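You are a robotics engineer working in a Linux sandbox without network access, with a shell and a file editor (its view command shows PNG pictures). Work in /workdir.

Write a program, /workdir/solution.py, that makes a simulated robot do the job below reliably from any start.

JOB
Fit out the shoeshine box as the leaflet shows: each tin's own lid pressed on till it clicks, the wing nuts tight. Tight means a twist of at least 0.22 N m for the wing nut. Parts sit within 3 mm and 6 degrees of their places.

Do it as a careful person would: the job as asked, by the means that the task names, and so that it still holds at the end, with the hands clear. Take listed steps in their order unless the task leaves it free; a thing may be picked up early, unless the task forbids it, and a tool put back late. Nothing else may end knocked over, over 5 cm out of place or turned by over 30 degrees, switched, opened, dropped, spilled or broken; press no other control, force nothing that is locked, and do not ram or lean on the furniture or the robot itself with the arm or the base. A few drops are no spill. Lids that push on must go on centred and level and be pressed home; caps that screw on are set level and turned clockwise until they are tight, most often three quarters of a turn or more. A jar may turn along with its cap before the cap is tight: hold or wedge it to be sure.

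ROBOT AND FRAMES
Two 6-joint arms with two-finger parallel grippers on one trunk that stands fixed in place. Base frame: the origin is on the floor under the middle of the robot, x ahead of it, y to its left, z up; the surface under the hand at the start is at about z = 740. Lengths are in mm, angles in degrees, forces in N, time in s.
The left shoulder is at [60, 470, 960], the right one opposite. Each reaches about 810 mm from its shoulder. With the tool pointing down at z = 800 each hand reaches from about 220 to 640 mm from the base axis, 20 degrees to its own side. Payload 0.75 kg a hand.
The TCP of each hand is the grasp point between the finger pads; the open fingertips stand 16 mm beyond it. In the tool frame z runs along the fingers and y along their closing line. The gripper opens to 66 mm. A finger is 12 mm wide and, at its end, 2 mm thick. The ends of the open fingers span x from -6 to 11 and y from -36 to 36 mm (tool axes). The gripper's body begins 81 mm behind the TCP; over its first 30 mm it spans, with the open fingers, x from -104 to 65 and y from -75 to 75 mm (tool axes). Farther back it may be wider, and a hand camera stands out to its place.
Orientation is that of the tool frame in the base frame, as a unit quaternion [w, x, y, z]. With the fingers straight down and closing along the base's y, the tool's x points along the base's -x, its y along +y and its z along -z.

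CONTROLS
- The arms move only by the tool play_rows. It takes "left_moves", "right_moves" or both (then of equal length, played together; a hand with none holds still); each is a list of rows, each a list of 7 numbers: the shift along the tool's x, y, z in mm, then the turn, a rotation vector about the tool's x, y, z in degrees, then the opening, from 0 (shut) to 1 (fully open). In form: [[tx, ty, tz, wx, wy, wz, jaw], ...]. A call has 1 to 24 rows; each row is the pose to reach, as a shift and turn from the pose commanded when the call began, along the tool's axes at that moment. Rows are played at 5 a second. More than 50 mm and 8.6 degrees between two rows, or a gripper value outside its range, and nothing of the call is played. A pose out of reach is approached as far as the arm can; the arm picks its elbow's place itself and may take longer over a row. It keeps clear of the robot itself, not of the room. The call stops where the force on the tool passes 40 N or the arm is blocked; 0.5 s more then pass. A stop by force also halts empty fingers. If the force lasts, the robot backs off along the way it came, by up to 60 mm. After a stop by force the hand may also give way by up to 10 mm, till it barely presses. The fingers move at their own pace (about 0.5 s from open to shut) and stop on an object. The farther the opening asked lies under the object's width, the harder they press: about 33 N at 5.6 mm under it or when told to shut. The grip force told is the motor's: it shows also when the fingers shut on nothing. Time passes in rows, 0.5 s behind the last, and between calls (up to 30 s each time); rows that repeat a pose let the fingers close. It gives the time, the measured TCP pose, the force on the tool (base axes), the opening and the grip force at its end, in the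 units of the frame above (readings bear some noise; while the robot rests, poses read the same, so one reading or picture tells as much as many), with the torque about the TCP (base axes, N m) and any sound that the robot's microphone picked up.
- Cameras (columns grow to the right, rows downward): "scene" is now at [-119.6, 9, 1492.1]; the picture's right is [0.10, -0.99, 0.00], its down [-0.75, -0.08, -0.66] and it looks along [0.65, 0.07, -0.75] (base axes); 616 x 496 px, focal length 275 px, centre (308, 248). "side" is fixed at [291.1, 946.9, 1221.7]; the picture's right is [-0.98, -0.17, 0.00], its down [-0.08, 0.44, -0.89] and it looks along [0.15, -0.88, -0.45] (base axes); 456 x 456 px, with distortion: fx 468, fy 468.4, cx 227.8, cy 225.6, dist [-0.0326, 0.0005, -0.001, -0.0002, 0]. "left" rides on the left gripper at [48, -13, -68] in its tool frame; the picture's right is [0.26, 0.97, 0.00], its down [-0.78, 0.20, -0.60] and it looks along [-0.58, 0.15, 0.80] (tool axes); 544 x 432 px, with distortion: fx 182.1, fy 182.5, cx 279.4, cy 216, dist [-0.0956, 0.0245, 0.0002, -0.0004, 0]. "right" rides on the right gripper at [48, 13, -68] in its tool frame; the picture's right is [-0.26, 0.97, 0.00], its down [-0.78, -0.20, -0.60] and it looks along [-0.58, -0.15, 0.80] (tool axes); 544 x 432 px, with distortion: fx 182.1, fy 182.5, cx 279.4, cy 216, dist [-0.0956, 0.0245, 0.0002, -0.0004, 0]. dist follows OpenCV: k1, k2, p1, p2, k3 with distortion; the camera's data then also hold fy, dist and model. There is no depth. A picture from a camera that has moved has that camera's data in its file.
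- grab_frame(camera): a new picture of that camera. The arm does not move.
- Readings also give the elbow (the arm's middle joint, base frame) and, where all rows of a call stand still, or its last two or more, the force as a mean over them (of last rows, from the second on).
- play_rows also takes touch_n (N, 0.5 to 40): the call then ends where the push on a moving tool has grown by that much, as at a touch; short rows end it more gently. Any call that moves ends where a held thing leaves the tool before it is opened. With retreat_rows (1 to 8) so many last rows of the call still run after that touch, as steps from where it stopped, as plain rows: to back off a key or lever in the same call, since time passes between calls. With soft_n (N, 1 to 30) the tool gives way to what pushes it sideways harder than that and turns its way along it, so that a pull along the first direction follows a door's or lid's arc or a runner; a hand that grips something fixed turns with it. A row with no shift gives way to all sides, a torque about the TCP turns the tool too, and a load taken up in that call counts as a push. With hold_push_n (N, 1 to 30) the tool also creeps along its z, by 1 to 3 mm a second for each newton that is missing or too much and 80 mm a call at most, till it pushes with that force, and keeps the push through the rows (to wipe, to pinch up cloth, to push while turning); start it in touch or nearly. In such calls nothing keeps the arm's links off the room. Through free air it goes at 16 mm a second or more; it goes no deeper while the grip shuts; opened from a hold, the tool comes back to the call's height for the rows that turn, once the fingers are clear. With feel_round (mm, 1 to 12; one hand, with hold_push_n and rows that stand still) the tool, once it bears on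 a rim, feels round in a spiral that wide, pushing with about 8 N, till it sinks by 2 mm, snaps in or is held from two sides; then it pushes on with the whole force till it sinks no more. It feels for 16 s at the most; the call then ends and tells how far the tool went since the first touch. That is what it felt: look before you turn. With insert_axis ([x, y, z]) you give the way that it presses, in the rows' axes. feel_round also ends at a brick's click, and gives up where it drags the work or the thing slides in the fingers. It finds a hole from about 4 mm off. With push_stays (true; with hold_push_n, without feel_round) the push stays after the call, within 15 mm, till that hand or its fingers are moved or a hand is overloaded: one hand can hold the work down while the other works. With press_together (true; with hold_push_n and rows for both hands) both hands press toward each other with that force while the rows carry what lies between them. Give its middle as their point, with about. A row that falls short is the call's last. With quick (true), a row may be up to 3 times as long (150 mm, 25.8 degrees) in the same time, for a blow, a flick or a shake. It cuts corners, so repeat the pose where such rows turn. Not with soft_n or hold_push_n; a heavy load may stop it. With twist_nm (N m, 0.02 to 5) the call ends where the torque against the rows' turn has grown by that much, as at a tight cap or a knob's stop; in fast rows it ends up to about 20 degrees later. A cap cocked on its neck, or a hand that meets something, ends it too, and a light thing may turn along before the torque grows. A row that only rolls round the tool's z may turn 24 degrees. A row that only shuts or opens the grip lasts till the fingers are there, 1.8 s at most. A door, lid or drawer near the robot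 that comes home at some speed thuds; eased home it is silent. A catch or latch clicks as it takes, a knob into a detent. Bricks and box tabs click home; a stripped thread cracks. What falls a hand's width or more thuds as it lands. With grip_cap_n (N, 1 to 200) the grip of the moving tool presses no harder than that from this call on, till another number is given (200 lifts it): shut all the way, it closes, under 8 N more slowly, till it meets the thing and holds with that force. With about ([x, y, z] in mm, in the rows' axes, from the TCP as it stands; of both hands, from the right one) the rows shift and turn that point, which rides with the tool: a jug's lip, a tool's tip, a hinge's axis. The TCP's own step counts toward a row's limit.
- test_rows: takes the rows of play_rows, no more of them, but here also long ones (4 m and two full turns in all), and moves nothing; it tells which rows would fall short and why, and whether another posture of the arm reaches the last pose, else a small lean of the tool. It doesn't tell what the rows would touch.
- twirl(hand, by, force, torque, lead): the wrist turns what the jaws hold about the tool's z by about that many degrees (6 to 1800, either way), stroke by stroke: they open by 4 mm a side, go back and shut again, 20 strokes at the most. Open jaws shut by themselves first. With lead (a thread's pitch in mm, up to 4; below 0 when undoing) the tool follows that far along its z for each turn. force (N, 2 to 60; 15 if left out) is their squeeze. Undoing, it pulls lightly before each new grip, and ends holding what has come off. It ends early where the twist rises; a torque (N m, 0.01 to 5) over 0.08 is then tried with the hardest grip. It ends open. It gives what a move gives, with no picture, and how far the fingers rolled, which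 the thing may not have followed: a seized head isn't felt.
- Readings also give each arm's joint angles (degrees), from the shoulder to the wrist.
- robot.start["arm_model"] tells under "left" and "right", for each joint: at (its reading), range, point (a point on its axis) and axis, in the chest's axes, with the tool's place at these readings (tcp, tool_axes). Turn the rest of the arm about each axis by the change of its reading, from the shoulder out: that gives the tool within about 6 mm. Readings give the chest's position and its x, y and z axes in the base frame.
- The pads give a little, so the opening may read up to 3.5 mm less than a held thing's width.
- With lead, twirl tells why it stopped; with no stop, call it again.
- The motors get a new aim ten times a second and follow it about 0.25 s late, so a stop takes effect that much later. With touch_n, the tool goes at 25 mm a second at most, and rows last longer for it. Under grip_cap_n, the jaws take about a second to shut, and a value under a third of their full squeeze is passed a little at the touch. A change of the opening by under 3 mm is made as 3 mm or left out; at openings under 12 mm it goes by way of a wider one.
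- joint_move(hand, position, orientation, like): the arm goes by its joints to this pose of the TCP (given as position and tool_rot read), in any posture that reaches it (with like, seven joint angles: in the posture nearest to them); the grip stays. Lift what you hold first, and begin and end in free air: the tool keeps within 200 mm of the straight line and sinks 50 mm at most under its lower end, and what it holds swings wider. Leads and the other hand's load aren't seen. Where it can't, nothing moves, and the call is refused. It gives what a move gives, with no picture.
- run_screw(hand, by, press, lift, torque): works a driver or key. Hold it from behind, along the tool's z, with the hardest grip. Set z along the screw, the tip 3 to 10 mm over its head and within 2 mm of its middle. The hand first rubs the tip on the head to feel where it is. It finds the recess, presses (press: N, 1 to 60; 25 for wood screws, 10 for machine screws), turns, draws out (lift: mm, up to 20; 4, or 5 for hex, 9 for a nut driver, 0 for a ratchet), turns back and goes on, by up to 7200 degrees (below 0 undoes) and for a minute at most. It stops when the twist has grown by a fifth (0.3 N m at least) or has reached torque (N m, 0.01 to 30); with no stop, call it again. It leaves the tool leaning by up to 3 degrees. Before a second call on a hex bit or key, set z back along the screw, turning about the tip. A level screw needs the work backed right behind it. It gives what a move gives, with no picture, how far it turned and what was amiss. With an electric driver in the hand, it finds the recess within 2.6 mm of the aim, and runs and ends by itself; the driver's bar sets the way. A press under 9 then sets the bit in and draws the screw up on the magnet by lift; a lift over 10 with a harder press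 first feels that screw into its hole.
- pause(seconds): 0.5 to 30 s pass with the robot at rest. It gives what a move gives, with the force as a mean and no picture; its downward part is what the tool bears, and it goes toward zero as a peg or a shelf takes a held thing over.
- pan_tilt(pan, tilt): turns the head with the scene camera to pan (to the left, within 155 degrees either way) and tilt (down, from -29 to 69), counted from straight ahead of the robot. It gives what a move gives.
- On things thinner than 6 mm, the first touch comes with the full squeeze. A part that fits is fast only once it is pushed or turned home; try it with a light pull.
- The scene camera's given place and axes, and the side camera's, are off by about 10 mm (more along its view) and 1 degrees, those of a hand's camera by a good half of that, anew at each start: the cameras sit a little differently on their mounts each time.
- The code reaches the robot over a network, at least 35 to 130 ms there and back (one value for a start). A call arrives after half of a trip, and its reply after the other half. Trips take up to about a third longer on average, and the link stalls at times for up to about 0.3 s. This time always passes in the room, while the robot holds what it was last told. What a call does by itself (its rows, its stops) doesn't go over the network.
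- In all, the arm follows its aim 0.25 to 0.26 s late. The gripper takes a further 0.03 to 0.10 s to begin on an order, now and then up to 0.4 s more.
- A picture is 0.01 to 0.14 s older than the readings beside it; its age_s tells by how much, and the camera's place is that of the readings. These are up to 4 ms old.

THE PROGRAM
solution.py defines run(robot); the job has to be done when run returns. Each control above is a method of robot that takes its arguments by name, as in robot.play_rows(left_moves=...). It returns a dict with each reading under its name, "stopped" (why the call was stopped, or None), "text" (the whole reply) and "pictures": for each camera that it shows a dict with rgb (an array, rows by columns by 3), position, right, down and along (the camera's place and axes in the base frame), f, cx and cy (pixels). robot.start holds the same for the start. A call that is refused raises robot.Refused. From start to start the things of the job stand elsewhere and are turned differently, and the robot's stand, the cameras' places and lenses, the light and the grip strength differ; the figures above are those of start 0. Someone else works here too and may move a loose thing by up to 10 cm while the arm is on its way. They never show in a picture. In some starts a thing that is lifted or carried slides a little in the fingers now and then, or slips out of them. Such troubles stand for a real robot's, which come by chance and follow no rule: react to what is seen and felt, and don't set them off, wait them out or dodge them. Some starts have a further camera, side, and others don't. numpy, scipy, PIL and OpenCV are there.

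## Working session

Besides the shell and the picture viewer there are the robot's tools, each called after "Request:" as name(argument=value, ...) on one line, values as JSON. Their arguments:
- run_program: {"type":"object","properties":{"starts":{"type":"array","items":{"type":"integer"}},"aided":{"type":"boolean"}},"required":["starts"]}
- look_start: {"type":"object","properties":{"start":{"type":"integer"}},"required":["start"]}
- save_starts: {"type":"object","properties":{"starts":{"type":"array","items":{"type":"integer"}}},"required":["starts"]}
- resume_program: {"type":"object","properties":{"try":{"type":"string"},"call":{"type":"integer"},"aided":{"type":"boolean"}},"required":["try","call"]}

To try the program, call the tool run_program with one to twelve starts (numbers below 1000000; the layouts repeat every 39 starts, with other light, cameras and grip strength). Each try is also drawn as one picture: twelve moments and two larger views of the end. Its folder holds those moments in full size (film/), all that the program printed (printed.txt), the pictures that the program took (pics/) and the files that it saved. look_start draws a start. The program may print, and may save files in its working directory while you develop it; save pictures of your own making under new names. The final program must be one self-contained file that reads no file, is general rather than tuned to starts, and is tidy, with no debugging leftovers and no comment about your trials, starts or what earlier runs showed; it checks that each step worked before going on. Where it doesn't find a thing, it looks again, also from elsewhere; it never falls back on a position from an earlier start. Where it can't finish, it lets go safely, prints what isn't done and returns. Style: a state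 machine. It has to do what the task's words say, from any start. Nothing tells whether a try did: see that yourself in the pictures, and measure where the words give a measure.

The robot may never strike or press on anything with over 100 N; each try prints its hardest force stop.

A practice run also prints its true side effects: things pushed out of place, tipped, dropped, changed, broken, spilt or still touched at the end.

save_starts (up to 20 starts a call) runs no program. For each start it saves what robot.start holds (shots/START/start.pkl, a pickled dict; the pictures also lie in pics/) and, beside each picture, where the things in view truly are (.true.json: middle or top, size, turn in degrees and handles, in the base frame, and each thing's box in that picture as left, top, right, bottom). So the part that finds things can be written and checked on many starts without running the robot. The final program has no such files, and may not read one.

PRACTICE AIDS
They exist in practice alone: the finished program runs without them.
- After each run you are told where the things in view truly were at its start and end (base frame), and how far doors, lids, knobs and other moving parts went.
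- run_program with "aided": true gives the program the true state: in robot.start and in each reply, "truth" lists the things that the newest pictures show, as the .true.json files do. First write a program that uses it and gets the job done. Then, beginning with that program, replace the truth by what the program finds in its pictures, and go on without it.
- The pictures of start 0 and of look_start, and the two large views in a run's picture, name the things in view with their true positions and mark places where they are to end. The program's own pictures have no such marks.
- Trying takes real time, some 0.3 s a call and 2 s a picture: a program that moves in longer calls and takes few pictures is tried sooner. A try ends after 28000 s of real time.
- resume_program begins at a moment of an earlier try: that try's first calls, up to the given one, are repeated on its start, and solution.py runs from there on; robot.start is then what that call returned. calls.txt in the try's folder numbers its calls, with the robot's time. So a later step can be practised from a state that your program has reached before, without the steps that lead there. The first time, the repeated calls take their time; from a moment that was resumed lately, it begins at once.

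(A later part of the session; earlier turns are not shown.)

```bash
cd /workdir && cat src/c_filter.py src/d_shapes.py
```

```text
# ---------------------------------------------------------------- estimation


def adjoint(T):
    """Carries a small motion from the frame T to the frame that T is given in."""
    A = np.zeros((6, 6))
    A[:3, :3] = A[3:, 3:] = T[:3, :3]
    A[:3, 3:] = skew(T[:3, 3]) @ T[:3, :3] * math.pi / 180
    return A


def variances(*deviations):
    return np.diag(np.square(np.hstack(deviations).astype(float)))


class Frame:
    """A pose with its slope: how it moves, in its own axes, with the filter's state."""

    def __init__(self, T, slope):
        self.T, self.slope = T, slope

    def then(self, local, part=None):
        slope = adjoint(inv(local)) @ self.slope
        if part is not None:
            slope[:, part] += np.eye(6)
        return Frame(self.T @ local, slope)

    def seen_from(self, other):
        T = inv(other.T) @ self.T
        return Frame(T, self.slope - adjoint(inv(T)) @ other.slope)


class Filter:
    """One Kalman filter for the errors of the arms and cameras and for the poses of all things."""

    SIZE = 210

    def __init__(self):
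        self.cov = np.zeros((self.SIZE, self.SIZE))
        self.owners, self.used = [], 0

    def enrol(self, owner, *deviations):
        spread = variances(*deviations)
        part = slice(self.used, self.used + len(spread))
        self.used = part.stop
        self.owners.append((owner, part))
        self.cov[part, part] = spread
        return part

    def origin(self):
        return Frame(np.eye(4), np.zeros((6, self.SIZE)))

    def spread(self, frame):
        return frame.slope @ self.cov @ frame.slope.T + 1e-6 * np.eye(6)

    def loosen(self, part, *deviations):
        self.cov[part, part] += variances(*deviations)

    def fade(self, part, share):
        """Keep only this share of what is known about some states."""
        self.cov[part, :] *= share
        self.cov[:, part] *= share

    def observe(self, predict, fit, floor):
        """Take in a fit of the pose that predict() gives; floor is the least uncertainty of any fit."""
        soften = np.linalg.inv(np.eye(6) + fit.information @ floor)
        information, moved = soften @ fit.information, np.zeros(self.SIZE)
        for _ in range(3):
            frame = predict()
            pull = soften @ fit.gradient + information @ (unstep(inv(frame.T) @ fit.T) + frame.slope @ moved)
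            cross = self.cov @ frame.slope.T
            gain = cross @ np.linalg.inv(np.eye(6) + information @ frame.slope @ cross)
            change = gain @ pull - moved
            for owner, part in self.owners:
                owner.correct(change[part])
            moved += change
            if np.abs(change).max() < 0.3:
                break
        self.cov -= gain @ information @ cross.T
        self.cov = (self.cov + self.cov.T) / 2


# ---------------------------------------------------------------- the things and the gripper (mm)

TABLE_Z = 740.0
DECK_Z, POCKET_Z, WALL_Z, GABLE_Z, STUD_Z = 12.0, 5.0, 43.7, 121.7, 149.6
STUD_X, ROW_Y, POCKET_X, CROSS_X, DAUBER_X = 148.0, 39.0, 95.0, 47.0, 21.0
PEG_LENGTH, BAR_HEIGHT = 12.0, 16.0


def box_shape():
    """Origin under its middle, x along it, the tins' row and the label toward -y."""
    s = Shape()
    x_out, x_in, y_out, y_in, y_top, y_foot = 153.0, 143.15, 85.8, 76.1, 25.7, 75.8
    s.outline([(-x_out, -y_out, 0), (x_out, -y_out, 0), (x_out, y_out, 0), (-x_out, y_out, 0)])
    s.outline([(-x_in, -y_in, DECK_Z), (x_in, -y_in, DECK_Z), (x_in, y_in, DECK_Z), (-x_in, y_in, DECK_Z)])
    s.solid(corners((-x_in, x_in), (-y_in, y_in), (0, POCKET_Z - 0.5)))
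    for a in (-1, 1):
        s.solid(corners((-x_out, x_out), (a * y_out, a * y_in), (0, WALL_Z)))
        s.line((-x_out, a * y_out, WALL_Z), (x_out, a * y_out, WALL_Z))
        s.line((-x_in, a * y_in, WALL_Z), (x_in, a * y_in, WALL_Z))
        faces = (a * x_out, a * x_in)
        s.solid(np.vstack([corners(faces, (-y_foot, y_foot), (0, WALL_Z)), corners(faces, (-y_top, y_top), [GABLE_Z])]))
        s.outline(corners(faces, (-y_top, y_top), [GABLE_Z])[[0, 1, 3, 2]])
        s.cone(2.9, GABLE_Z, 2.9, STUD_Z, (a * STUD_X, 0))
        s.ring(2.9, STUD_Z, (a * STUD_X, 0))
        s.well(19.9, DECK_Z, POCKET_Z, (a * POCKET_X, ROW_Y))
        s.well(6.0, DECK_Z, POCKET_Z, (a * DAUBER_X, ROW_Y))
        for b in (-1, 1):
            s.line((a * x_out, b * y_out, 0), (a * x_out, b * y_out, WALL_Z))
            s.line((a * x_in, b * y_in, DECK_Z), (a * x_in, b * y_in, WALL_Z))
            s.line((a * x_out, b * y_out, WALL_Z), (a * x_out, b * y_foot, WALL_Z))
            s.block((a * x_in, a * (x_in - 9)), (b * 2.5, b * 8.5), (DECK_Z, WALL_Z), foot=0)
            for x in faces:
                s.line((x, b * y_foot, WALL_Z), (x, b * y_top, GABLE_Z))
            for c in (-1, 1):
                s.block(a * CROSS_X + c * vec(2.5, 8.5), (b * y_in, b * (y_in - 6)), (DECK_Z, WALL_Z), foot=0)
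    for x in (-POCKET_X, 0, POCKET_X):
        s.well(28.3, DECK_Z, POCKET_Z, (x, -ROW_Y))
    return s.done()


def divider_shape(half, notches, notches_up):
    s = Shape()
    whole, notched = (0, 36) if notches_up else (36, 0)
    cuts = [-half] + [x + side for x in notches for side in (-2.5, 2.5)] + [half]
    s.solid(corners((-half, half), (-2, 2), (whole, 18)))
    for xs in zip(cuts[::2], cuts[1::2]):
        s.solid(corners(xs, (-2, 2), (18, notched)))
    for y in (-2.05, 2.05):
        s.line((-half, y, whole), (half, y, whole))
        for a, b in zip(cuts[::2], cuts[1::2]):
            s.line((a + 2, y, notched), (b - 2, y, notched))
        for x in (-half, half):
            s.line((x, y, 0), (x, y, 36))
        for x in cuts[1:-1]:
            s.line((x, y, 18), (x, y, 18 + (notched - 18) * 0.85), spacing=5)
        for x in notches:
            s.line((x - 2.5, y, 18), (x + 2.5, y, 18))
    for x in (-half, half):
        s.line((x, -2, 36), (x, 2, 36), 2)
    return s.done()


def tin_shape():
    s = Shape()
    s.cone(27.2, 0, 27.2, 22)
    s.ring(27.2, 0)
    s.ring(27.2, 13, weight=0.5)
    s.ring(27.0, 22)
    return s.done()


def lid_shape():
    s = Shape()
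    s.cone(28.8, 0, 28.8, 10)
    s.ring(28.8, 0)
    s.ring(28.6, 10)
    s.ring(25.0, 10, weight=0.7)
    return s.done()


def bottle_shape():
    s = Shape()
    s.cone(19, 0, 19, 54)
    s.cone(19, 54, 13, 65)
    s.cone(14, 65, 13, 88)
    for radius, z, weight in ((18.5, 0, 0.5), (19, 12, 1), (19, 45, 1), (19, 54, 0.5), (14, 65, 1), (13, 88, 0.5)):
        s.ring(radius, z, weight=weight)
    return s.done()


def dauber_shape():
    s = Shape()
    s.cone(5.4, 0, 5.4, 57)
    s.cone(10.4, 57, 10.4, 68.3)
    s.cone(10.4, 68.3, 12.6, 84)
    for radius, z, weight in ((5.4, 0, 1), (10.4, 57, 0.5), (10.4, 68.3, 1), (12.6, 84, 1)):
        s.ring(radius, z, weight=weight)
    return s.done()


def nut_shape():
    s = Shape()
    s.cone(8.8, 0, 7.15, 11)
    s.ring(8.8, 0)
    s.ring(7.15, 11)
    s.ring(3.2, 11, weight=2)
    wing = [(8.4, 0.6), (14.2, 6.0), (18.0, 15.0), (15.1, 19.4), (9.6, 19.0), (6.5, 11.0)]
    for a in (-1, 1):
        s.solid([(a * x, y, z) for x, z in wing for y in (-1.56, 1.56)])
        for y in (-1.56, 1.56):
            for (x0, z0), (x1, z1) in zip(wing, wing[1:]):
                s.line((a * x0, y, z0), (a * x1, y, z1), spacing=3)
    return s.done(5)


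def plank_shape(half_length, half_width, height, holes):
    s = Shape()
    s.block((-half_length, half_length), (-half_width, half_width), (0, height))
    for x, radius in holes:
        s.ring(radius, height, (x, 0), 2)
    return s.done()


def rounded(half_length, half_width, radius, z):
    rim = circle(radius, z, count=16) @ rz(11.25).T
    return rim + np.sign(rim) * vec(half_length - radius, half_width - radius, 0)


def pad_shape():
    """Origin at the height of its pegs' ends."""
    s = Shape()
    s.solid(np.vstack([rounded(75, 28, 13, PEG_LENGTH), rounded(75, 28, 13, 21)]))
    s.solid(np.vstack([rounded(74, 27.3, 12, 21), rounded(74, 27.3, 12, 24.5)]))
    s.outline(rounded(75, 28, 13, PEG_LENGTH))
    s.outline(rounded(74, 27.3, 12, 24.5))
    for x in (-45, 45):
        s.cone(3.5, 0, 3.5, PEG_LENGTH, (x, 0))
    return s.done()


def rack_shape():
    s = Shape()
    s.block((-75, 75), (-61.7, 61.7), (0, 6), sides=0)
    for xs in ((-60, -40), (40, 60)):
        for ys in ((-61.7, -45), (-39, -3), (3, 39), (45, 61.7)):
            s.block(xs, ys, (6, 18), foot=0.5)
    return s.done()


def finger_edges(opening):
    """The fingers' edges and screw holes in the tool frame, to find the hand camera's place on its mount."""
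    s = Shape()
    for side in (-1, 1):
        def on(x, z, out=0.0):
            return vec(x, side * (opening / 2 + 0.1 * (16 - z) + out), z)
        for a, b in ((on(-2.5, 16.1), on(7.4, 16.1)), (on(-2.5, 16.1), on(-26.2, -49.6)),
                     (on(1.26, -1.45), on(-18.25, -55.5)), (on(1.26, -1.45), on(9.5, -43.1)),
                     (on(-18.25, -55.5), on(10.4, -55.6)), (on(7.4, 16.1, 2.0), on(16.8, -31.6, 18.5))):
            s.line(a, b, spacing=4)
        s.line(on(7.4, 16.1), on(18.4, -39.3), 0.5, 4)
        for x in (-12.8, -0.8, 11.2):
            for c, d, _ in circle(1.0, 0, count=8):
                s.rows.append(np.r_[on(x + c, -61.9) + EZ * d, -0.4 * d, 0, 0.4 * c, 1])
        s.solid([on(-2.3, 16.1, 0.1), on(7.2, 16.1, 0.1), on(7.2, 16.1, 0.5), on(18.1, -39.3, 0.1),
                 on(16.3, -31.6, 17.5), on(15.4, -39.3, 0.1)])
        for profile, inner in ((((18.4, -39.6), (26.4, -47.6), (26.4, -54.6), (20.4, -59.6), (16.4, -51.6)), 0.2),
                               (((19.4, -57.6), (19.4, -81.6), (-16.6, -81.6), (-16.6, -57.6)), 1.5)):
            s.solid([on(x, z, out) for x, z in profile for out in (inner, 21)])
    return s.done()


@functools.lru_cache(maxsize=None)
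def fingers_shape(opening):
    s = Shape()
    for side in (-1, 1):
        def level(xs, inner, outer, *zs):
            return corners(xs, side * (opening / 2 + vec(inner, outer)), zs)
        waist = level((-21.3, 17.8), 5.2, 24.8, -36)
        s.solid(np.vstack([level((-2.5, 7.4), 0, 2, 16), waist]))
        s.solid(np.vstack([waist, level((-26.5, 26.5), 6, 25.5, -48, -56), level((-19, 21), 7, 25, -80)]))
    return s.done(6)


def hand_shape():
    """The gripper without its fingers: rail, cameras and wrist."""
    s = Shape()
    s.solid(corners((-35, 27), (-75, 75), (-108, -79)))
    s.solid(corners((-104, -30), (-25, 25), (-130, -81)))
    s.solid(corners((33, 64), (-25, 25), (-88, -59)))
    s.solid(np.vstack([circle(48, -100, count=8), circle(48, -235, count=8)]))
    return s.done(14)


def trunk_shape():
    s = Shape()
    s.solid(corners((-200, 150), (-560, 560), (700, 835)))
    return s.done(60)


def link_shape(length, radius):
    s = Shape()
    s.solid(np.vstack([circle(radius, -radius, count=8), circle(radius, length + radius / 2, count=8)]))
    return s.done(25)


HAND_SHAPE, FOREARM_SHAPE, UPPER_ARM_SHAPE = hand_shape(), link_shape(FOREARM, 40), link_shape(UPPER_ARM, 50)
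TRUNK_SHAPE = trunk_shape()
SHAPES = {
    "box": box_shape(),
    "long": divider_shape(141, (-CROSS_X, CROSS_X), True),
    "short": divider_shape(75, (0,), False),
    "tin": tin_shape(),
    "lid": lid_shape(),
    "bottle": bottle_shape(),
    "dauber": dauber_shape(),
    "bar": plank_shape(166, 27, BAR_HEIGHT, ((-STUD_X, 3.5), (-45, 4), (45, 4), (STUD_X, 3.5))),
    "nut": nut_shape(),
    "pad": pad_shape(),
    "rack": rack_shape(),
    "rest": plank_shape(140.5, 36.4, 20, ()),
}
```

```bash
cd /workdir && cat src/e_cell.py src/f_plan.py
```

```text
# ---------------------------------------------------------------- the arms, the things and looking at them

FULL_OPENING = 66.0
FLAT = 0.02


class Thing:
    """A thing's pose: on the table, in a hand or in the box, whichever is its parent."""

    def __init__(self, cell, name, kind, colour=None):
        self.filter, self.name, self.kind, self.colour = cell.filter, name, kind, colour
        self.shape, self.parent, self.local = SHAPES[kind], None, None
        self.part = self.filter.enrol(self, np.zeros(6))

    def correct(self, change):
        if self.local is not None:
            self.local = self.local @ step(change)

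    def put(self, parent, local, *deviations):
        self.parent, self.local = parent, local
        self.filter.fade(self.part, 0.0)
        self.filter.loosen(self.part, *deviations)

    def hand_to(self, parent, *deviations):
        """Let the thing, as it lies, go along with another parent from now on."""
        self.put(parent, inv(parent.T) @ self.T if parent else self.T, *deviations)

    @property
    def known(self):
        return self.local is not None

    @property
    def T(self):
        return self.parent.T @ self.local if self.parent else self.local

    def frame(self):
        return (self.parent.frame() if self.parent else self.filter.origin()).then(self.local, self.part)


class Mount:
    """Where a camera truly sits in the frame that carries it."""

    def __init__(self, cell, local, *deviations):
        self.local, self.part = local, cell.filter.enrol(self, *deviations)

    def correct(self, change):
        self.local = self.local @ step(change)


class Arm:
    """One arm: the errors of its readings, the slack of its joints, and its moves."""

    DRIFT = vec(0.05, 0.08, 0.08, 0.15, 0.15, 0.15)
    JITTER = vec(0.08, 0.09, 0.12, 0.2, 0.15, 0.2)

    def __init__(self, cell, hand):
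        self.cell, self.hand, self.filter = cell, hand, cell.filter
        start = cell.robot.start
        self.take_readings(start)
        self.opening = FULL_OPENING
        self.slack, self.doubt = self.dead_band(self.q)[0], np.ones(6)
        self.offsets, self.drift = np.zeros(6), np.zeros(6)
        self.part = self.filter.enrol(self, (0.8, 0.6, 0.7, 2.2, 1.9, 2.8), self.DRIFT)
        self.base = Mount(cell, pose(SHOULDER[hand]), (6, 3, 2, 0.3, 0.3, 0.01))
        self.camera_read, self.pictures = inv(self.read) @ View(start["pictures"][hand]).read, 1
        self.camera = Mount(cell, self.camera_read, (3.5, 3.5, 5.5, 0.4, 0.4, 0.4))

    def take_readings(self, reply):
        w, x, y, z = reply[self.hand + "_tool_rot"]
        self.locate(pose(reply[self.hand + "_position"], Rotation.from_quat([x, y, z, w]).as_matrix()))
        self.width = reply[self.hand + "_gripper_width"]
        self.force = vec(*reply[self.hand + "_wrist_force"])

    def take_camera_place(self, place):
        """A picture tells the camera's place, and with it the tool's, once more."""
        self.pictures += 1
        self.camera_read = blend(self.camera_read, inv(self.read) @ place, 1 / self.pictures)
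        before = self.q
        self.locate(blend(self.read, place @ inv(self.camera_read), 0.5))
        self.slack += before - self.q

    def locate(self, read):
        self.read, self.q = read, joints_for(self.hand, read)

    def correct(self, change):
        self.offsets, self.drift = self.offsets + change[:6], self.drift + change[6:]

    def tool_at(self, q):
        """The tool's true pose when the joints read q."""
        return self.base.local @ pose(-SHOULDER[self.hand]) @ forward(self.hand, q + self.offsets + self.drift)

    @property
    def T(self):
        return self.tool_at(self.q)

    @property
    def held(self):
        return next((thing for thing in self.cell.things if thing.known and thing.parent is self), None)

    def frame(self):
        q = self.q + self.offsets + self.drift
        tool, slopes = forward(self.hand, q), jacobian(self.hand, q)
        frame = self.filter.origin().then(self.base.local, self.base.part).then(pose(-SHOULDER[self.hand]) @ tool)
        frame.slope[:, self.part] += np.tile(np.vstack([tool[:3, :3].T @ slopes[:3], tool[:3, :3].T @ slopes[3:]]), 2)
        return frame

    def camera_frame(self):
        return self.frame().then(self.camera.local, self.camera.part)

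    def joints(self, T):
        """The readings at which the tool truly has the pose T; None where the arm can't get there."""
        q = joints_for(self.hand, pose(SHOULDER[self.hand]) @ inv(self.base.local) @ T)
        if q is None:
            return None
        q = q - self.offsets - self.drift
        return q if (q > JOINT_LOW).all() and (q < JOINT_HIGH).all() else None

    def bodies(self, q=None, opening=None):
        """The shapes of fingers, hand, forearm and upper arm with their poses."""
        q = self.q if q is None else q
        tool, points = self.tool_at(q), arm_chain(self.hand, q + self.offsets)[1]
        opening = self.width if opening is None else opening
        return [(fingers_shape(round(max(opening, 0))), tool), (HAND_SHAPE, tool),
                (FOREARM_SHAPE, pointing(points[2], points[3])), (UPPER_ARM_SHAPE, pointing(points[1], points[2]))]

    def dead_band(self, q):
        """How far each joint's aim lies beyond it at rest: the middle of that range and half its width."""
        tool = forward(self.hand, q)
        reach = norm((at(tool, (0, 0, -100)) - SHOULDER[self.hand])[:2]) / 100
        return vec(0, -0.2 * reach, -0.3, 0, -0.08, 0), vec(0.13, 0.16 * reach, 0.35, 0.12, 0.17, 0.12)

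    def rows(self, path, opening):
        """Rows that take the joints along path: each joint is led by its slack, the way it has to go."""
        begin = inv(forward(self.hand, self.q + self.slack))
        here, slack, heading, rows = self.q.copy(), self.slack.copy(), np.zeros(6), []
        for q in path:
            moving = np.abs(q - here) > 0.025
            middle, half = self.dead_band(q)
            heading[moving] = np.sign(q - here)[moving]
            slack[moving], here[moving] = (middle + heading * half)[moving], q[moving]
            rows.append(np.r_[unstep(begin @ forward(self.hand, here + slack)), opening / FULL_OPENING].tolist())
        return rows, here + slack, heading

    def arrived(self, reply, aim=None, heading=None, free=False):
        """Take in the readings after a move. One through free air shows where the joints' aim really lies."""
        before = self.q
        self.take_readings(reply)
        went, (middle, half) = self.q - before, self.dead_band(self.q)
        if aim is None:
            self.slack, self.doubt = middle, np.ones(6)
        else:
            self.slack, self.doubt = aim - self.q, self.doubt + (0.02 * norm(went)) ** 2 + 0.0005
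        if free:
            moved = (went * heading > 0.06) | (np.abs(went) > 1.5)
            likely = np.where(moved, middle + heading * half, np.clip(self.slack, middle - half, middle + half))
            gain = self.doubt / (self.doubt + self.JITTER ** 2)
            self.slack += gain * (likely - self.slack)
            self.doubt *= 1 - gain * moved
        keep = math.exp(-norm(went) / 40 - 0.01)
        drift = slice(self.part.start + 6, self.part.stop)
        self.drift *= keep
        self.filter.fade(drift, keep)
        self.filter.loosen(drift, self.DRIFT * math.sqrt(1 - keep ** 2))

    def follow(self, path, opening=None, free=True, **options):
        return self.cell.play({self: (path, self.opening if opening is None else opening)}, free, **options)

    def line(self, T, pace=20.0, start=None):
        """Joint readings along the straight way to T, about pace mm apart; None where it leaves the reach."""
        start = self.T if start is None else start
        way, twist = T[:3, 3] - start[:3, 3], rotvec(start[:3, :3].T @ T[:3, :3])
        count = max(1, math.ceil(norm(way) / pace), math.ceil(norm(twist) / min(5.5, pace)))
        path = [self.joints(pose(start[:3, 3] + way * share, start[:3, :3] @ turn(twist * share)))
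                for share in np.arange(1, count + 1) / count]
        return None if any(q is None for q in path) else path

    def go(self, T, pace=20.0, opening=None, free=True, **options):
        path = self.line(T, pace)
        if path is None:
            raise Trouble(f"the {self.hand} arm can't reach there")
        return self.follow(path, opening, free, **options)

    def grip(self, opening, **options):
        return self.follow([self.q], opening, False, **options)


def pointing(start, end):
    z = unit(end - start)
    x = unit(np.cross(z, EY + 0.01 * EX))
    return pose(start, np.column_stack([x, np.cross(z, x), z]))


class Trouble(Exception):
    """A step did not go as planned."""


class Cell:
    """The robot and everything that is known about the things before it."""

    def __init__(self, robot):
        self.robot, self.filter = robot, Filter()
        self.arms = {hand: Arm(self, hand) for hand in SIDE}
        self.head = Mount(self, np.eye(4), (8, 8, 12, 1, 1, 1))
        self.things = []

    def add(self, name, kind, colour=None):
        self.things.append(Thing(self, name, kind, colour))
        return self.things[-1]

    def play(self, moves, free=True, **options):
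        """Play equally long paths on one or both arms; moves maps an arm to its path and opening."""
        length = len(next(iter(moves.values()))[0])
        for first in range(0, length, 24):
            plans = {arm: arm.rows(path[first:first + 24], opening) for arm, (path, opening) in moves.items()}
            reply = self.robot.play_rows(**{arm.hand + "_moves": plan[0] for arm, plan in plans.items()}, **options)
            for arm, (_, aim, heading) in plans.items():
                arm.opening = moves[arm][1]
                if reply["stopped"] or "hold_push_n" in options:
                    arm.arrived(reply)
                else:
                    arm.arrived(reply, aim, heading, free)
            if reply["stopped"]:
                break
        return reply

    def picture(self, arm=None):
        """A new picture from a hand's camera or the head's, with a function that gives the camera's frame."""
        name = arm.hand if arm else "scene"
        view = View(self.robot.grab_frame(camera=name)["pictures"][name])
        view.arm = arm
        if arm:
            arm.take_camera_place(view.read)
            view.frame = arm.camera_frame
        else:
            view.frame = lambda: self.filter.origin().then(view.read).then(self.head.local, self.head.part)
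        return view

    def screens(self, view, but=None):
        """All that may hide something in a view, in the camera's frame."""
        back, found = inv(view.frame().T), []
        for arm in self.arms.values():
            if arm is view.arm:
                found.append((arm.bodies()[0][0], back @ arm.T, 0.7))
            else:
                found += [(shape, back @ T, 6.0) for shape, T in arm.bodies()]
        return found + [(t.shape, back @ t.T, 0.3) for t in self.things if t.known and t is not but]

    def measure(self, view, thing, least=0.5):
        """Fit a thing in a view and take the fit in if it is good. Gives the fit, or None if too little shows."""
        def predict():
            return thing.frame().seen_from(view.frame())
        frame = predict()
        fit = fit_shape(view, thing.shape, frame.T, self.filter.spread(frame), self.screens(view, thing))
        if fit is None or fit.amount < 5:
            return None
        if fit.score > least:
            distance = norm(at(fit.T, thing.shape.middle))
            self.filter.observe(predict, fit, variances([0.08 + distance / 1500] * 3, [0.06] * 3))
        return fit

    def measure_fingers(self, view):
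        """Find the camera's place on its mount from the fingers in its picture."""
        def predict():
            return view.arm.frame().seen_from(view.frame())
        frame = predict()
        fit = fit_shape(view, finger_edges(view.arm.width), frame.T, self.filter.spread(frame), good=0.78)
        if fit and fit.score > 0.66:
            self.filter.observe(predict, fit, variances([0.35] * 3, [0.15] * 3))
        return fit

    def look(self, arm, *things):
        view = self.picture(arm)
        return [self.measure(view, thing) for thing in things]


# ---------------------------------------------------------------- choosing grasps and ways

PINCH = vec(2.4, 0, 14)
SHUT = 0.0
HAND_MARGIN, ARM_MARGIN, TRAVEL_MARGIN = 2.0, 15.0, 14.0
ROUND_KINDS = ("tin", "lid", "bottle", "dauber")


def leaning(heading, lean):
    """The tool pointing down, then swung by lean about its closing line toward the heading."""
    return rz(heading) @ ry(-lean) @ DOWN


class Grasp:
    """A pose of the tool in a thing's frame, with the thing's width there and the openings to come and go."""

    def __init__(self, point, lean, width, play, cost=0.0, heading=0.0):
        self.tool = pose(point, leaning(heading, lean)) @ pose(-PINCH)
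        self.lean, self.width, self.cost = lean, width, cost + (min(abs(lean), 50) / 22) ** 2
        self.wide, self.loose = min(FULL_OPENING, width + play), min(FULL_OPENING, width + 3)


def grasps_of(kind):
    leans = range(-45, 46, 5)
    if kind == "long":
        return [Grasp((0, 0, 23), lean, 4, 14) for lean in leans]
    if kind == "short":
        return [Grasp((x, 0, 23), lean, 4, 14) for lean in leans for x in (-20, 20)]
    if kind == "tin":
        return [Grasp((0, 0, 18), lean, 54.4, 12) for lean in leans]
    if kind == "lid":
        return [Grasp((0, 0, 4.2 + abs(lean) / 25), lean, 57.6, 12) for lean in leans]
    if kind == "bottle":
        return [Grasp((0, 0, 70), lean, 28, 20) for lean in range(-60, 61, 5)]
    if kind == "dauber":
        return [Grasp((0, 0, 64), lean, 21, 24) for lean in range(-60, 61, 5)]
    if kind == "bar":
        return [Grasp((0, 0, 6.5), lean, 54, 12) for lean in leans]
    if kind == "pad":
        return [Grasp((0, 0, 16.5), lean, 56, 12) for lean in leans]
    return [Grasp((0, 0, 4 + abs(lean) / 18), lean, 16.5, 14) for lean in leans]


GRASPS = {kind: grasps_of(kind) for kind in SHAPES}
TWINS = {kind: [flat(0, 0, 0, yaw) for yaw in range(0, 360, 5 if kind in ROUND_KINDS else 180)] for kind in SHAPES}
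Stance = collections.namedtuple("Stance", "cost twin tool drop", defaults=[0])
Plan = collections.namedtuple("Plan", "cost arm grasp pick place")


def strain(q):
    """How awkward a posture is: near the end of the reach, of a joint's range, or with a straight wrist."""
    short = vec(58 - q[2], 35 - q[4], q[4] - 105, abs(q[5]) - 135, abs(q[3]) - 70) / vec(9, 10, 6, 14, 20)
    return float((np.maximum(short, 0) ** 2).sum())


class Planner:
    """Finds grasps and ways on which an arm and its load touch nothing."""

    def __init__(self, cell):
        self.cell = cell

    def obstacles(self, arm, but=()):
        found = [(t.shape, t.T, 0.0) for t in self.cell.things if t.known and t.parent is not arm and t not in but]
        for other in self.cell.arms.values():
            if other is not arm:
                found += [(shape, T, 8.0) for shape, T in other.bodies()]
        return found + [(TRUNK_SHAPE, np.eye(4), 10.0)]

    @staticmethod
    def clearance(arm, q, opening, obstacles, enough, load=None):
        """The least gap, up to enough, between the arm at the readings q and the table or an obstacle."""
        bodies = [body + (margin,) for body, margin in zip(arm.bodies(q, opening), (0, HAND_MARGIN, ARM_MARGIN))]
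        if load:
            bodies.append((load.shape, bodies[0][1] @ load.local, 0))
        for shape, T, margin in bodies:
            enough = min(enough, (shape.points @ T[2, :3]).min() + T[2, 3] - TABLE_Z - margin + 2 * (margin == 0))
            for other, place, more in obstacles:
                if enough < 0:
                    return enough
                enough = gap_between(shape, T, other, place, enough + margin + more) - margin - more
        return enough

    @staticmethod
    def stances(arm, grasp, place, kind):
        """The twins of a thing at place with which the arm reaches a grasp and above it, the easiest first."""
        found = []
        for twin in TWINS[kind]:
            tool = place @ twin @ grasp.tool
            q = arm.joints(tool) if tool[2, 2] < -0.4 else None
            above = None if q is None else arm.joints(raised(tool, 60))
            if above is not None and abs(above - q).max() < 60:
                found.append(Stance(max(strain(q), strain(above)), twin, tool))
        return sorted(found, key=lambda stance: stance.cost)

    def best_stance(self, arm, stances, opening, obstacles, bound, wanted, drops=(0,)):
        """Of some stances the cheapest under bound, counting gaps under wanted and the height to let go from."""
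        best = None
        for stance in stances:
            for drop in drops:
                cost, q = stance.cost + 0.6 * (drop - drops[0]), arm.joints(raised(stance.tool, drop))
                if cost >= bound or q is None:
                    break
                gap = self.clearance(arm, q, opening, obstacles, wanted)
                cost += 8 * (1 - gap / wanted) ** 2
                if gap > 0.3 and cost < bound:
                    bound, best = cost, Stance(cost, stance.twin, stance.tool, drop)
                if gap < -0.6 * (drops[-1] - drop) - 3:
                    break
        return best

    def choose(self, arm, thing, goal=None, drops=(0,), bound=25.0):
        """The best way to take a thing and bring it to goal, or None."""
        obstacles, best = self.obstacles(arm, [thing]), None
        for grasp in sorted(GRASPS[thing.kind], key=lambda g: g.cost):
            picks = self.stances(arm, grasp, thing.T, thing.kind) if grasp.cost < bound else []
            if not picks:
                continue
            cost, place = grasp.cost, None
            if goal is not None:
                places, left = self.stances(arm, grasp, goal, thing.kind), bound - cost - picks[0].cost
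                place = self.best_stance(arm, places, grasp.loose, obstacles, left, 3.0, drops)
                if place is None:
                    continue
                cost += place.cost
            pick = self.best_stance(arm, picks, grasp.wide, obstacles, bound - cost, 4.0)
            if pick is not None:
                bound = cost + pick.cost
                best = Plan(bound, arm, grasp, pick, place)
        return best

    def sweep(self, arm, start, end):
        """Joint readings from start to end, so close that each step fits in a row."""
        poses = [arm.tool_at(start + (end - start) * share) for share in np.linspace(0, 1, 9)]
        steps = [unstep(inv(a) @ b) for a, b in zip(poses, poses[1:])]
        count = math.ceil(8 * max(max(norm(d[:3]) / 32, norm(d[3:]) / 5.8) for d in steps) + 1e-6)
        return [start + (end - start) * (k + 1) / count for k in range(count)]

    def way(self, arm, T, opening):
        """A free path to the tool pose T: up as far as needed, across, and down. None if there is none."""
        obstacles, load, ends = self.obstacles(arm), arm.held, (arm.T, T)
        gaps = [self.clearance(arm, q, opening, obstacles, TRAVEL_MARGIN, load) for q in (arm.q, arm.joints(T))]

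        def free(q):
            here = arm.tool_at(q)
            margin = min(TRAVEL_MARGIN, *(gap - 1.5 + 0.12 * norm(unstep(inv(end) @ here) * vec(1, 1, 1, 2, 2, 2))
                                          for gap, end in zip(gaps, ends)))
            return self.clearance(arm, q, opening, obstacles, margin + 1, load) > margin

        def leg(end, height, freedom):
            rise = max(0.0, height - end[2, 3])
            inward = unit((SHOULDER[arm.hand] - end[:3, 3]) * vec(1, 1, 0))
            bend = raised(end, min(rise, RANDOM.uniform(10, 70) if freedom else 999))
            aside = freedom * (inward * RANDOM.uniform(0, 120) + vec(*RANDOM.normal(0, 25, 2), 0))
            swing = freedom * (np.cross(EZ, inward) * RANDOM.uniform(0, 20) + EZ * RANDOM.normal(0, 15))
            top = pose(end[:3, 3] + EZ * rise + aside, turn(swing) @ end[:3, :3])
            parts = [arm.line(bend, 24, end) if rise else [], arm.line(top, 24, bend) if freedom else []]
            if None not in parts and all(free(q) for q in (parts[0] + parts[1])[::-1]):
                return [arm.joints(end)] + parts[0] + parts[1]
            return None

        for freedom, tries in ((0, 1), (0.5, 4), (1, 8)):
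            for height in np.repeat(np.arange(min(end[2, 3] for end in ends), TABLE_Z + 360, 25), tries):
                up = leg(ends[0], height, freedom * RANDOM.integers(2))
                down = up and leg(ends[1], height, freedom * RANDOM.integers(2))
                across = down and self.sweep(arm, arm.q if len(up) == 1 else up[-1], down[-1])
                if across and all(free(across[k]) for k in RANDOM.permutation(len(across))):
                    return up[1:] + across + down[-2::-1]
        return None

    def travel(self, arm, T, opening=None):
        opening = arm.opening if opening is None else opening
        path = None if arm.joints(T) is None else self.way(arm, T, max(opening, arm.width))
        if path is None:
            raise Trouble(f"the {arm.hand} arm has no free way")
        reply = arm.follow(path, opening)
        if reply["stopped"]:
            raise Trouble(f"the {arm.hand} arm was stopped on its way")
```

```bash
cd /workdir && cat src/z_dev.py exp/lib1.py dev.py build.sh py
```

```text
# ================================================================ DEV ONLY
import pickle, time, traceback, os, glob, sys
LOG = []
np.set_printoptions(precision=2, suppress=True, linewidth=200)
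def _strip(o):
    o = dict(o)
    if 'pictures' in o: o['pictures'] = {k: {a: b for a, b in v.items() if a != 'rgb'} for k, v in o['pictures'].items() if k != 'side'}
    return o
class Rec:
    def __init__(s, r):
        s._r = r; s.start = dict(r.start); s.Refused = r.Refused; LOG.append(('start', {}, _strip(r.start))); s.seen = {}; s.last_truth = []; s.clock = 0; s.note(r.start)
    def note(s, o):
        if o.get('truth'): s.last_truth = o['truth']
        if 'clock' in o: s.clock = o['clock']
    def __getattr__(s, n):
        f = getattr(s._r, n)
        def g(**k):
            o = f(**k); LOG.append((n, k, _strip(o))); s.note(o)
            extra = [l for l in o['text'].split('\n') if l and not l.startswith(('clock', 'left_', 'right_', 'chest', 'head pan', 'left joints allow', 'right joints allow', 'taken', 'stops so far'))]
            if o.get('stopped') or extra: say('   !!', n, o.get('stopped'), extra)
            return o
        return g
BASE = [0]
def say(*a): print('[%d]' % (BASE[0] + len(LOG) - 1), *a)
class _P(pickle.Pickler):
    def persistent_id(s, o):
        if o is Stance or o is Plan: return 'class ' + o.__name__
        if isinstance(o, Rec): return 'robot'
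        if isinstance(o, type) and globals().get(o.__name__) is o and o.__module__ == __name__: return 'class ' + o.__name__
        if isinstance(o, Shape):
            for k, v in SHAPES.items():
                if v is o: return 'shape ' + k
class _U(pickle.Unpickler):
    def persistent_load(s, i):
        return s.robot if i == 'robot' else globals()[i[6:]] if i.startswith('class') else SHAPES[i[6:]]
def keep(state, label=''):
    n = BASE[0] + len(LOG) - 1
    with open('ck_%04d.pkl' % n, 'wb') as f: _P(f).dump(state)
    if label: say('checkpoint', label)
def restore(robot, tryname, n):
    BASE[0] = n
    u = _U(open('/workdir/runs/%s/ck_%04d.pkl' % (tryname, n), 'rb')); u.robot = robot
    return u.load()
def run(robot):
    t = time.time(); c = time.process_time()
    try: main(Rec(robot))
    except BaseException: traceback.print_exc(file=sys.stdout)
    finally:
        print('calls', len(LOG), 'real %.0f cpu %.0f' % (time.time() - t, time.process_time() - c))
        pickle.dump(LOG, open('log.pkl', 'wb')); pickle.dump((BASE[0], ITEMS), open('items.pkl', 'wb'))
def kind_of(n):
    for w in ('box', 'long', 'short', 'lid', 'tin', 'bottle', 'dauber', 'bar', 'pad', 'nut'):
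        if w in n: return w
def tpose(t): return flat(t['centre'][0], t['centre'][1], t['foot_top_z'][0], t['yaw'])
ITEMS = []
_measure = Cell.measure
def _logged(self, view, thing, *a, **k):
    fr = thing.frame().seen_from(view.frame())
    item = dict(call=view.call, name=thing.name, kind=thing.kind, T0=fr.T, spread=self.filter.spread(fr), cam=view.frame().T, held=isinstance(thing.parent, Arm),
                arm=view.arm and (view.arm.width, inv(view.frame().T) @ view.arm.T), others=[(t.kind, inv(view.frame().T) @ t.T) for t in self.things if t.known and t is not thing])
    f = _measure(self, view, thing, *a, **k)
    item.update(T=f and f.T, score=f and f.score); ITEMS.append(item)
    return f
Cell.measure = _logged
_picture = Cell.picture
def _numbered(self, *a, **k):
    v = _picture(self, *a, **k); v.call = BASE[0] + len(LOG) - 1; return v
Cell.picture = _numbered
def fs(f): return '-' if f is None else '%.2f/%.0f'%(f.score,f.amount)
def tr(robot,name):
    return [(t['centre'],t['yaw'],t['tilt']) for t in robot.last_truth if name in t['name']]
def setup(robot,cell=None):
    cell=cell or Cell(robot); cell.P=P=Planner(cell); T={}; seen={}
    for a in cell.arms.values(): a.follow(P.sweep(a,a.q,a.joints(pose((250,-SIDE[a.hand]*520,1080),DOWN))))
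    v=cell.picture()
    for t in robot.last_truth:
        th=cell.add(t['name'],kind_of(t['name'])); th.put(None,tpose(t),2,2,FLAT,FLAT,FLAT,1); T.setdefault(th.kind,[]).append(th)
    box=T['box'][0]
    for a in cell.arms.values():
        s=-SIDE[a.hand]
        for p,az,t,roll,op in [((380,200,1000),-45,15,0,66),((420,130,960),-45,25,60,50),((380,100,950),-45,35,0,40)]:
            P.travel(a,pose((p[0],s*p[1],p[2]),rz(s*az)@ry(-t)@rz(s*roll)@DOWN),op)
            v=cell.picture(a); f=cell.measure_fingers(v); r=[cell.measure(v,t) for t in T['box']+T['bar']]
        say(a.hand,fs(f),[fs(f) for f in r],a.offsets)
        park(cell,a)
    return cell,cell.arms['left'],cell.arms['right'],T,box
def park(cell,a): cell.P.travel(a,pose((250,-SIDE[a.hand]*520,1080),DOWN))
def pick(cell,plan,th):
    a,g=plan.arm,plan.grasp; rel=plan.pick.twin@g.tool
    top=at(th.T,th.shape.points)[:,2].max()-at(th.T@rel,PINCH)[2]
    cell.P.travel(a,raised(th.T@rel,top+30),g.wide)
    f1,=cell.look(a,th)
    a.go(raised(th.T@rel,top+10),10); f2,=cell.look(a,th)
    a.go(th.T@rel,8); e=unstep(inv(th.T@rel)@a.T)
    a.grip(SHUT); w=a.width
    th.put(a,inv(a.T)@th.T@plan.pick.twin,1,1,1.5,2,2,1.5); l0=th.local
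    a.go(raised(a.T,30),8); f3,=cell.look(a,th)
    say('pick',th.name,a.hand,'lean',g.lean,fs(f1),fs(f2),fs(f3),'err',e,'w',w,a.width,'inhand',unstep(inv(l0)@th.local))
def rel(th,box,seat): return unstep(inv(box.T@seat)@th.T)
def hover(cell,a,th,box,seat,entry):
    tool=lambda h: raised(box.T@seat@inv(th.local),h)
    sw=flat(0,0,0,20*SIDE[a.hand]*-1 if th.kind=='long' else 0)
    cell.P.travel(a,raised(box.T@seat@sw@inv(th.local),entry+22)); r=cell.look(a,box,th); say(' hover',[fs(f) for f in r],rel(th,box,seat))
    if th.kind=='long':
        a.go(raised(box.T@seat@sw@inv(th.local),entry+14),8); r=cell.look(a,box,th); say(' hover',[fs(f) for f in r],rel(th,box,seat))
    a.go(tool(entry+10),4); r=cell.look(a,box,th); say(' hover',[fs(f) for f in r],rel(th,box,seat))
    a.go(tool(entry+3),3); say(' hover',rel(th,box,seat))
    return tool
def feel(a,push,width,n=2):
    return a.follow([a.q]*n,hold_push_n=push,feel_round=width,insert_axis=(-a.T[2,:3]).tolist())
def release(cell,a,th,box,g,seat):
    a.grip(g.loose+2); th.put(box,inv(box.T)@th.T,1,1,2,2,2,1)
    a.go(raised(a.T,45),10); r=cell.look(a,box,th); say(' released',[fs(f) for f in r],rel(th,box,seat),tr(cell.robot,th.name))
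def chase(a,goal,tol=0.4,n=6):
    """goal(): tool pose; corrects till the point of interest is within tol"""
    for k in range(n):
        e=a.T[:3,3]-goal()[:3,3]; r=rotvec(a.T[:3,:3].T@goal()[:3,:3])
        if norm(e[:2])<tol and abs(e[2])<1.0 and norm(r)<0.25: break
        a.go(goal(),3)
    return k,e
import glob,pickle,sys,os,json,time
for _f in sorted(glob.glob('/workdir/src/[a-y]_*.py')): exec(compile(open(_f).read(),_f,'exec'))
sys.path.insert(0,'/workdir/tmp')
from mont import mont
np.set_printoptions(precision=2,suppress=True,linewidth=190)
def rp(o,h):
    q=o[h+'_tool_rot']; return pose(o[h+'_position'],Rotation.from_quat([q[1],q[2],q[3],q[0]]).as_matrix())
def load(run): return pickle.load(open(glob.glob(f'/workdir/runs/{run}*/log.pkl')[0],'rb'))
def canvas(view,s=3,gamma=0.8):
    a=(255*(view.rgb[:,:,::-1]/255)**gamma).astype(np.uint8)
    return cv2.resize(a,None,fx=s,fy=s,interpolation=cv2.INTER_CUBIC)
def draw(im,view,shape,T,screens=(),col=(0,255,0)):
    s=im.shape[1]/view.width
    rows=seen_pieces(view,shape,T,screens)[0]
    a=view.project(at(T,rows[:,:3]-rows[:,3:6]*.6)); b=view.project(at(T,rows[:,:3]+rows[:,3:6]*.6))
    for p,q in zip(a,b): cv2.line(im,tuple(np.rint(((p+.5)*s-.5)*16).astype(int)),tuple(np.rint(((q+.5)*s-.5)*16).astype(int)),col,1,cv2.LINE_AA,4)
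    return im
def flip(im): return cv2.rotate(im,cv2.ROTATE_180)
def adj(T):
    R=T[:3,:3]; A=np.zeros((6,6)); A[:3,:3]=R; A[3:,3:]=R; A[:3,3:]=skew(T[:3,3])@R*math.pi/180; return A
def refine(build,P,free,items,iters=6,verbose=True,blurs=(1.5,1.2,1.0,0.8,0.7,0.7)):
    """items: list of dict(view,T,screens[,spread]); refines params P[free] and poses jointly"""
    for it in range(iters):
        cache={}
        def shapes(kw):
            key=tuple(kw.items())
            if key not in cache: cache[key]=(build(**P,**kw),[build(**{**P,n:P[n]+0.003},**kw) for n in free])
            return cache[key]
        n=len(free); H=np.eye(n)/3.0**2; g=np.zeros(n); keep=[]; tot=0; cnt=0
        for I in items:
            v,T=I['view'],I['T']; shape,alt=shapes(I.get('kw',{}))
            rows,idx=seen_pieces(v,shape,T,I.get('screens',()))
            if len(rows)<6: keep.append(None); continue
            e=Edges(v,rows,T,4); eye=inv(T)[:3,3]
            base=shape.pieces(eye)[0]
            Jp=[]
            for a in alt:
                r2=a.pieces(eye)[0] if len(a.cones) else a.rows
                Jp.append(((r2[idx,:3]-rows[:,:3])/0.003*e.slopes).sum(1) if len(r2)==len(base) else np.zeros(len(rows)))
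            Jp=np.array(Jp).T.reshape(len(rows),n)
            off,tr=e.nearest(np.zeros(6),blurs[min(it,len(blurs)-1)]); w=tr*e.weights/0.7**2
            A=(e.jacobian*w[:,None]).T@e.jacobian+np.linalg.inv(I.get('spread',np.eye(6)*25)); B=(e.jacobian*w[:,None]).T@Jp; b=(e.jacobian*w[:,None]).T@off
            if 'T0' in I: b=b-np.linalg.inv(I['spread'])@unstep(inv(I['T0'])@T)
            Ai=np.linalg.inv(A); H+=(Jp*w[:,None]).T@Jp-B.T@Ai@B; g+=(Jp*w[:,None]).T@off-B.T@Ai@b; keep.append((Ai,B,b))
            tot+=tr@e.weights; cnt+=e.weights.sum()
        d=np.linalg.solve(H,g)*1.3
        for k,nm in enumerate(free): P[nm]+=d[k]
        for I,K in zip(items,keep):
            if K: I['T']=I['T']@step(K[0]@(K[2]-K[1]@d))
    sd=np.sqrt(np.diag(np.linalg.inv(H)))
    if verbose: print('score %.3f'%(tot/cnt),' '.join(f'{n}={P[n]:.2f}({s:.2f})' for n,s in zip(free,sd)))
    return P
def pic(path):
    d=json.load(open(path+'.json')); d['rgb']=cv2.imread(path+'.png')[:,:,::-1]; return View(d)
def pics(run,base=0):
    """call number -> picture path (without extension)"""
    d=glob.glob(f'/workdir/runs/{run}*')[0]; log=load(run)
    calls=[base+i for i,c in enumerate(log) if c[0]=='grab_frame']
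    fs=sorted(glob.glob(d+'/pics/*.png'),key=lambda f:int(os.path.basename(f).split('_')[0]))
    return dict(zip(calls[::-1],[f[:-4] for f in fs[::-1]]))
def sheet(ims,cols,out='/workdir/tmp/a.png'):
    h=max(a.shape[0] for a in ims); w=max(a.shape[1] for a in ims)
    ims=[cv2.copyMakeBorder(a,0,h-a.shape[0],0,w-a.shape[1],0) for a in ims]
    while len(ims)%cols: ims.append(ims[0]*0)
    cv2.imwrite(out,np.vstack([np.hstack(ims[i:i+cols]) for i in range(0,len(ims),cols)]))
def label(im,t): im=im.copy(); cv2.putText(im,str(t),(3,16),0,.55,(0,255,255),1); return im
class _U(pickle.Unpickler):
    def persistent_load(s, i): return None if i=='robot' else globals()[i[6:]] if i.startswith('class') else SHAPES[i[6:]]
def ck(run,n): return _U(open(glob.glob(f'/workdir/runs/{run}*/ck_{n:04d}.pkl')[0],'rb')).load()
#!/bin/sh
# build.sh [exp file]: dev build
cd /workdir; cat src/[a-y]_*.py src/z_dev.py $1 > solution.py; python3 -m py_compile solution.py && wc -l solution.py
#!/bin/sh
cd /workdir; PYTHONPATH=/workdir:$PYTHONPATH OMP_NUM_THREADS=1 OPENBLAS_NUM_THREADS=1 exec python3 "$@"
```

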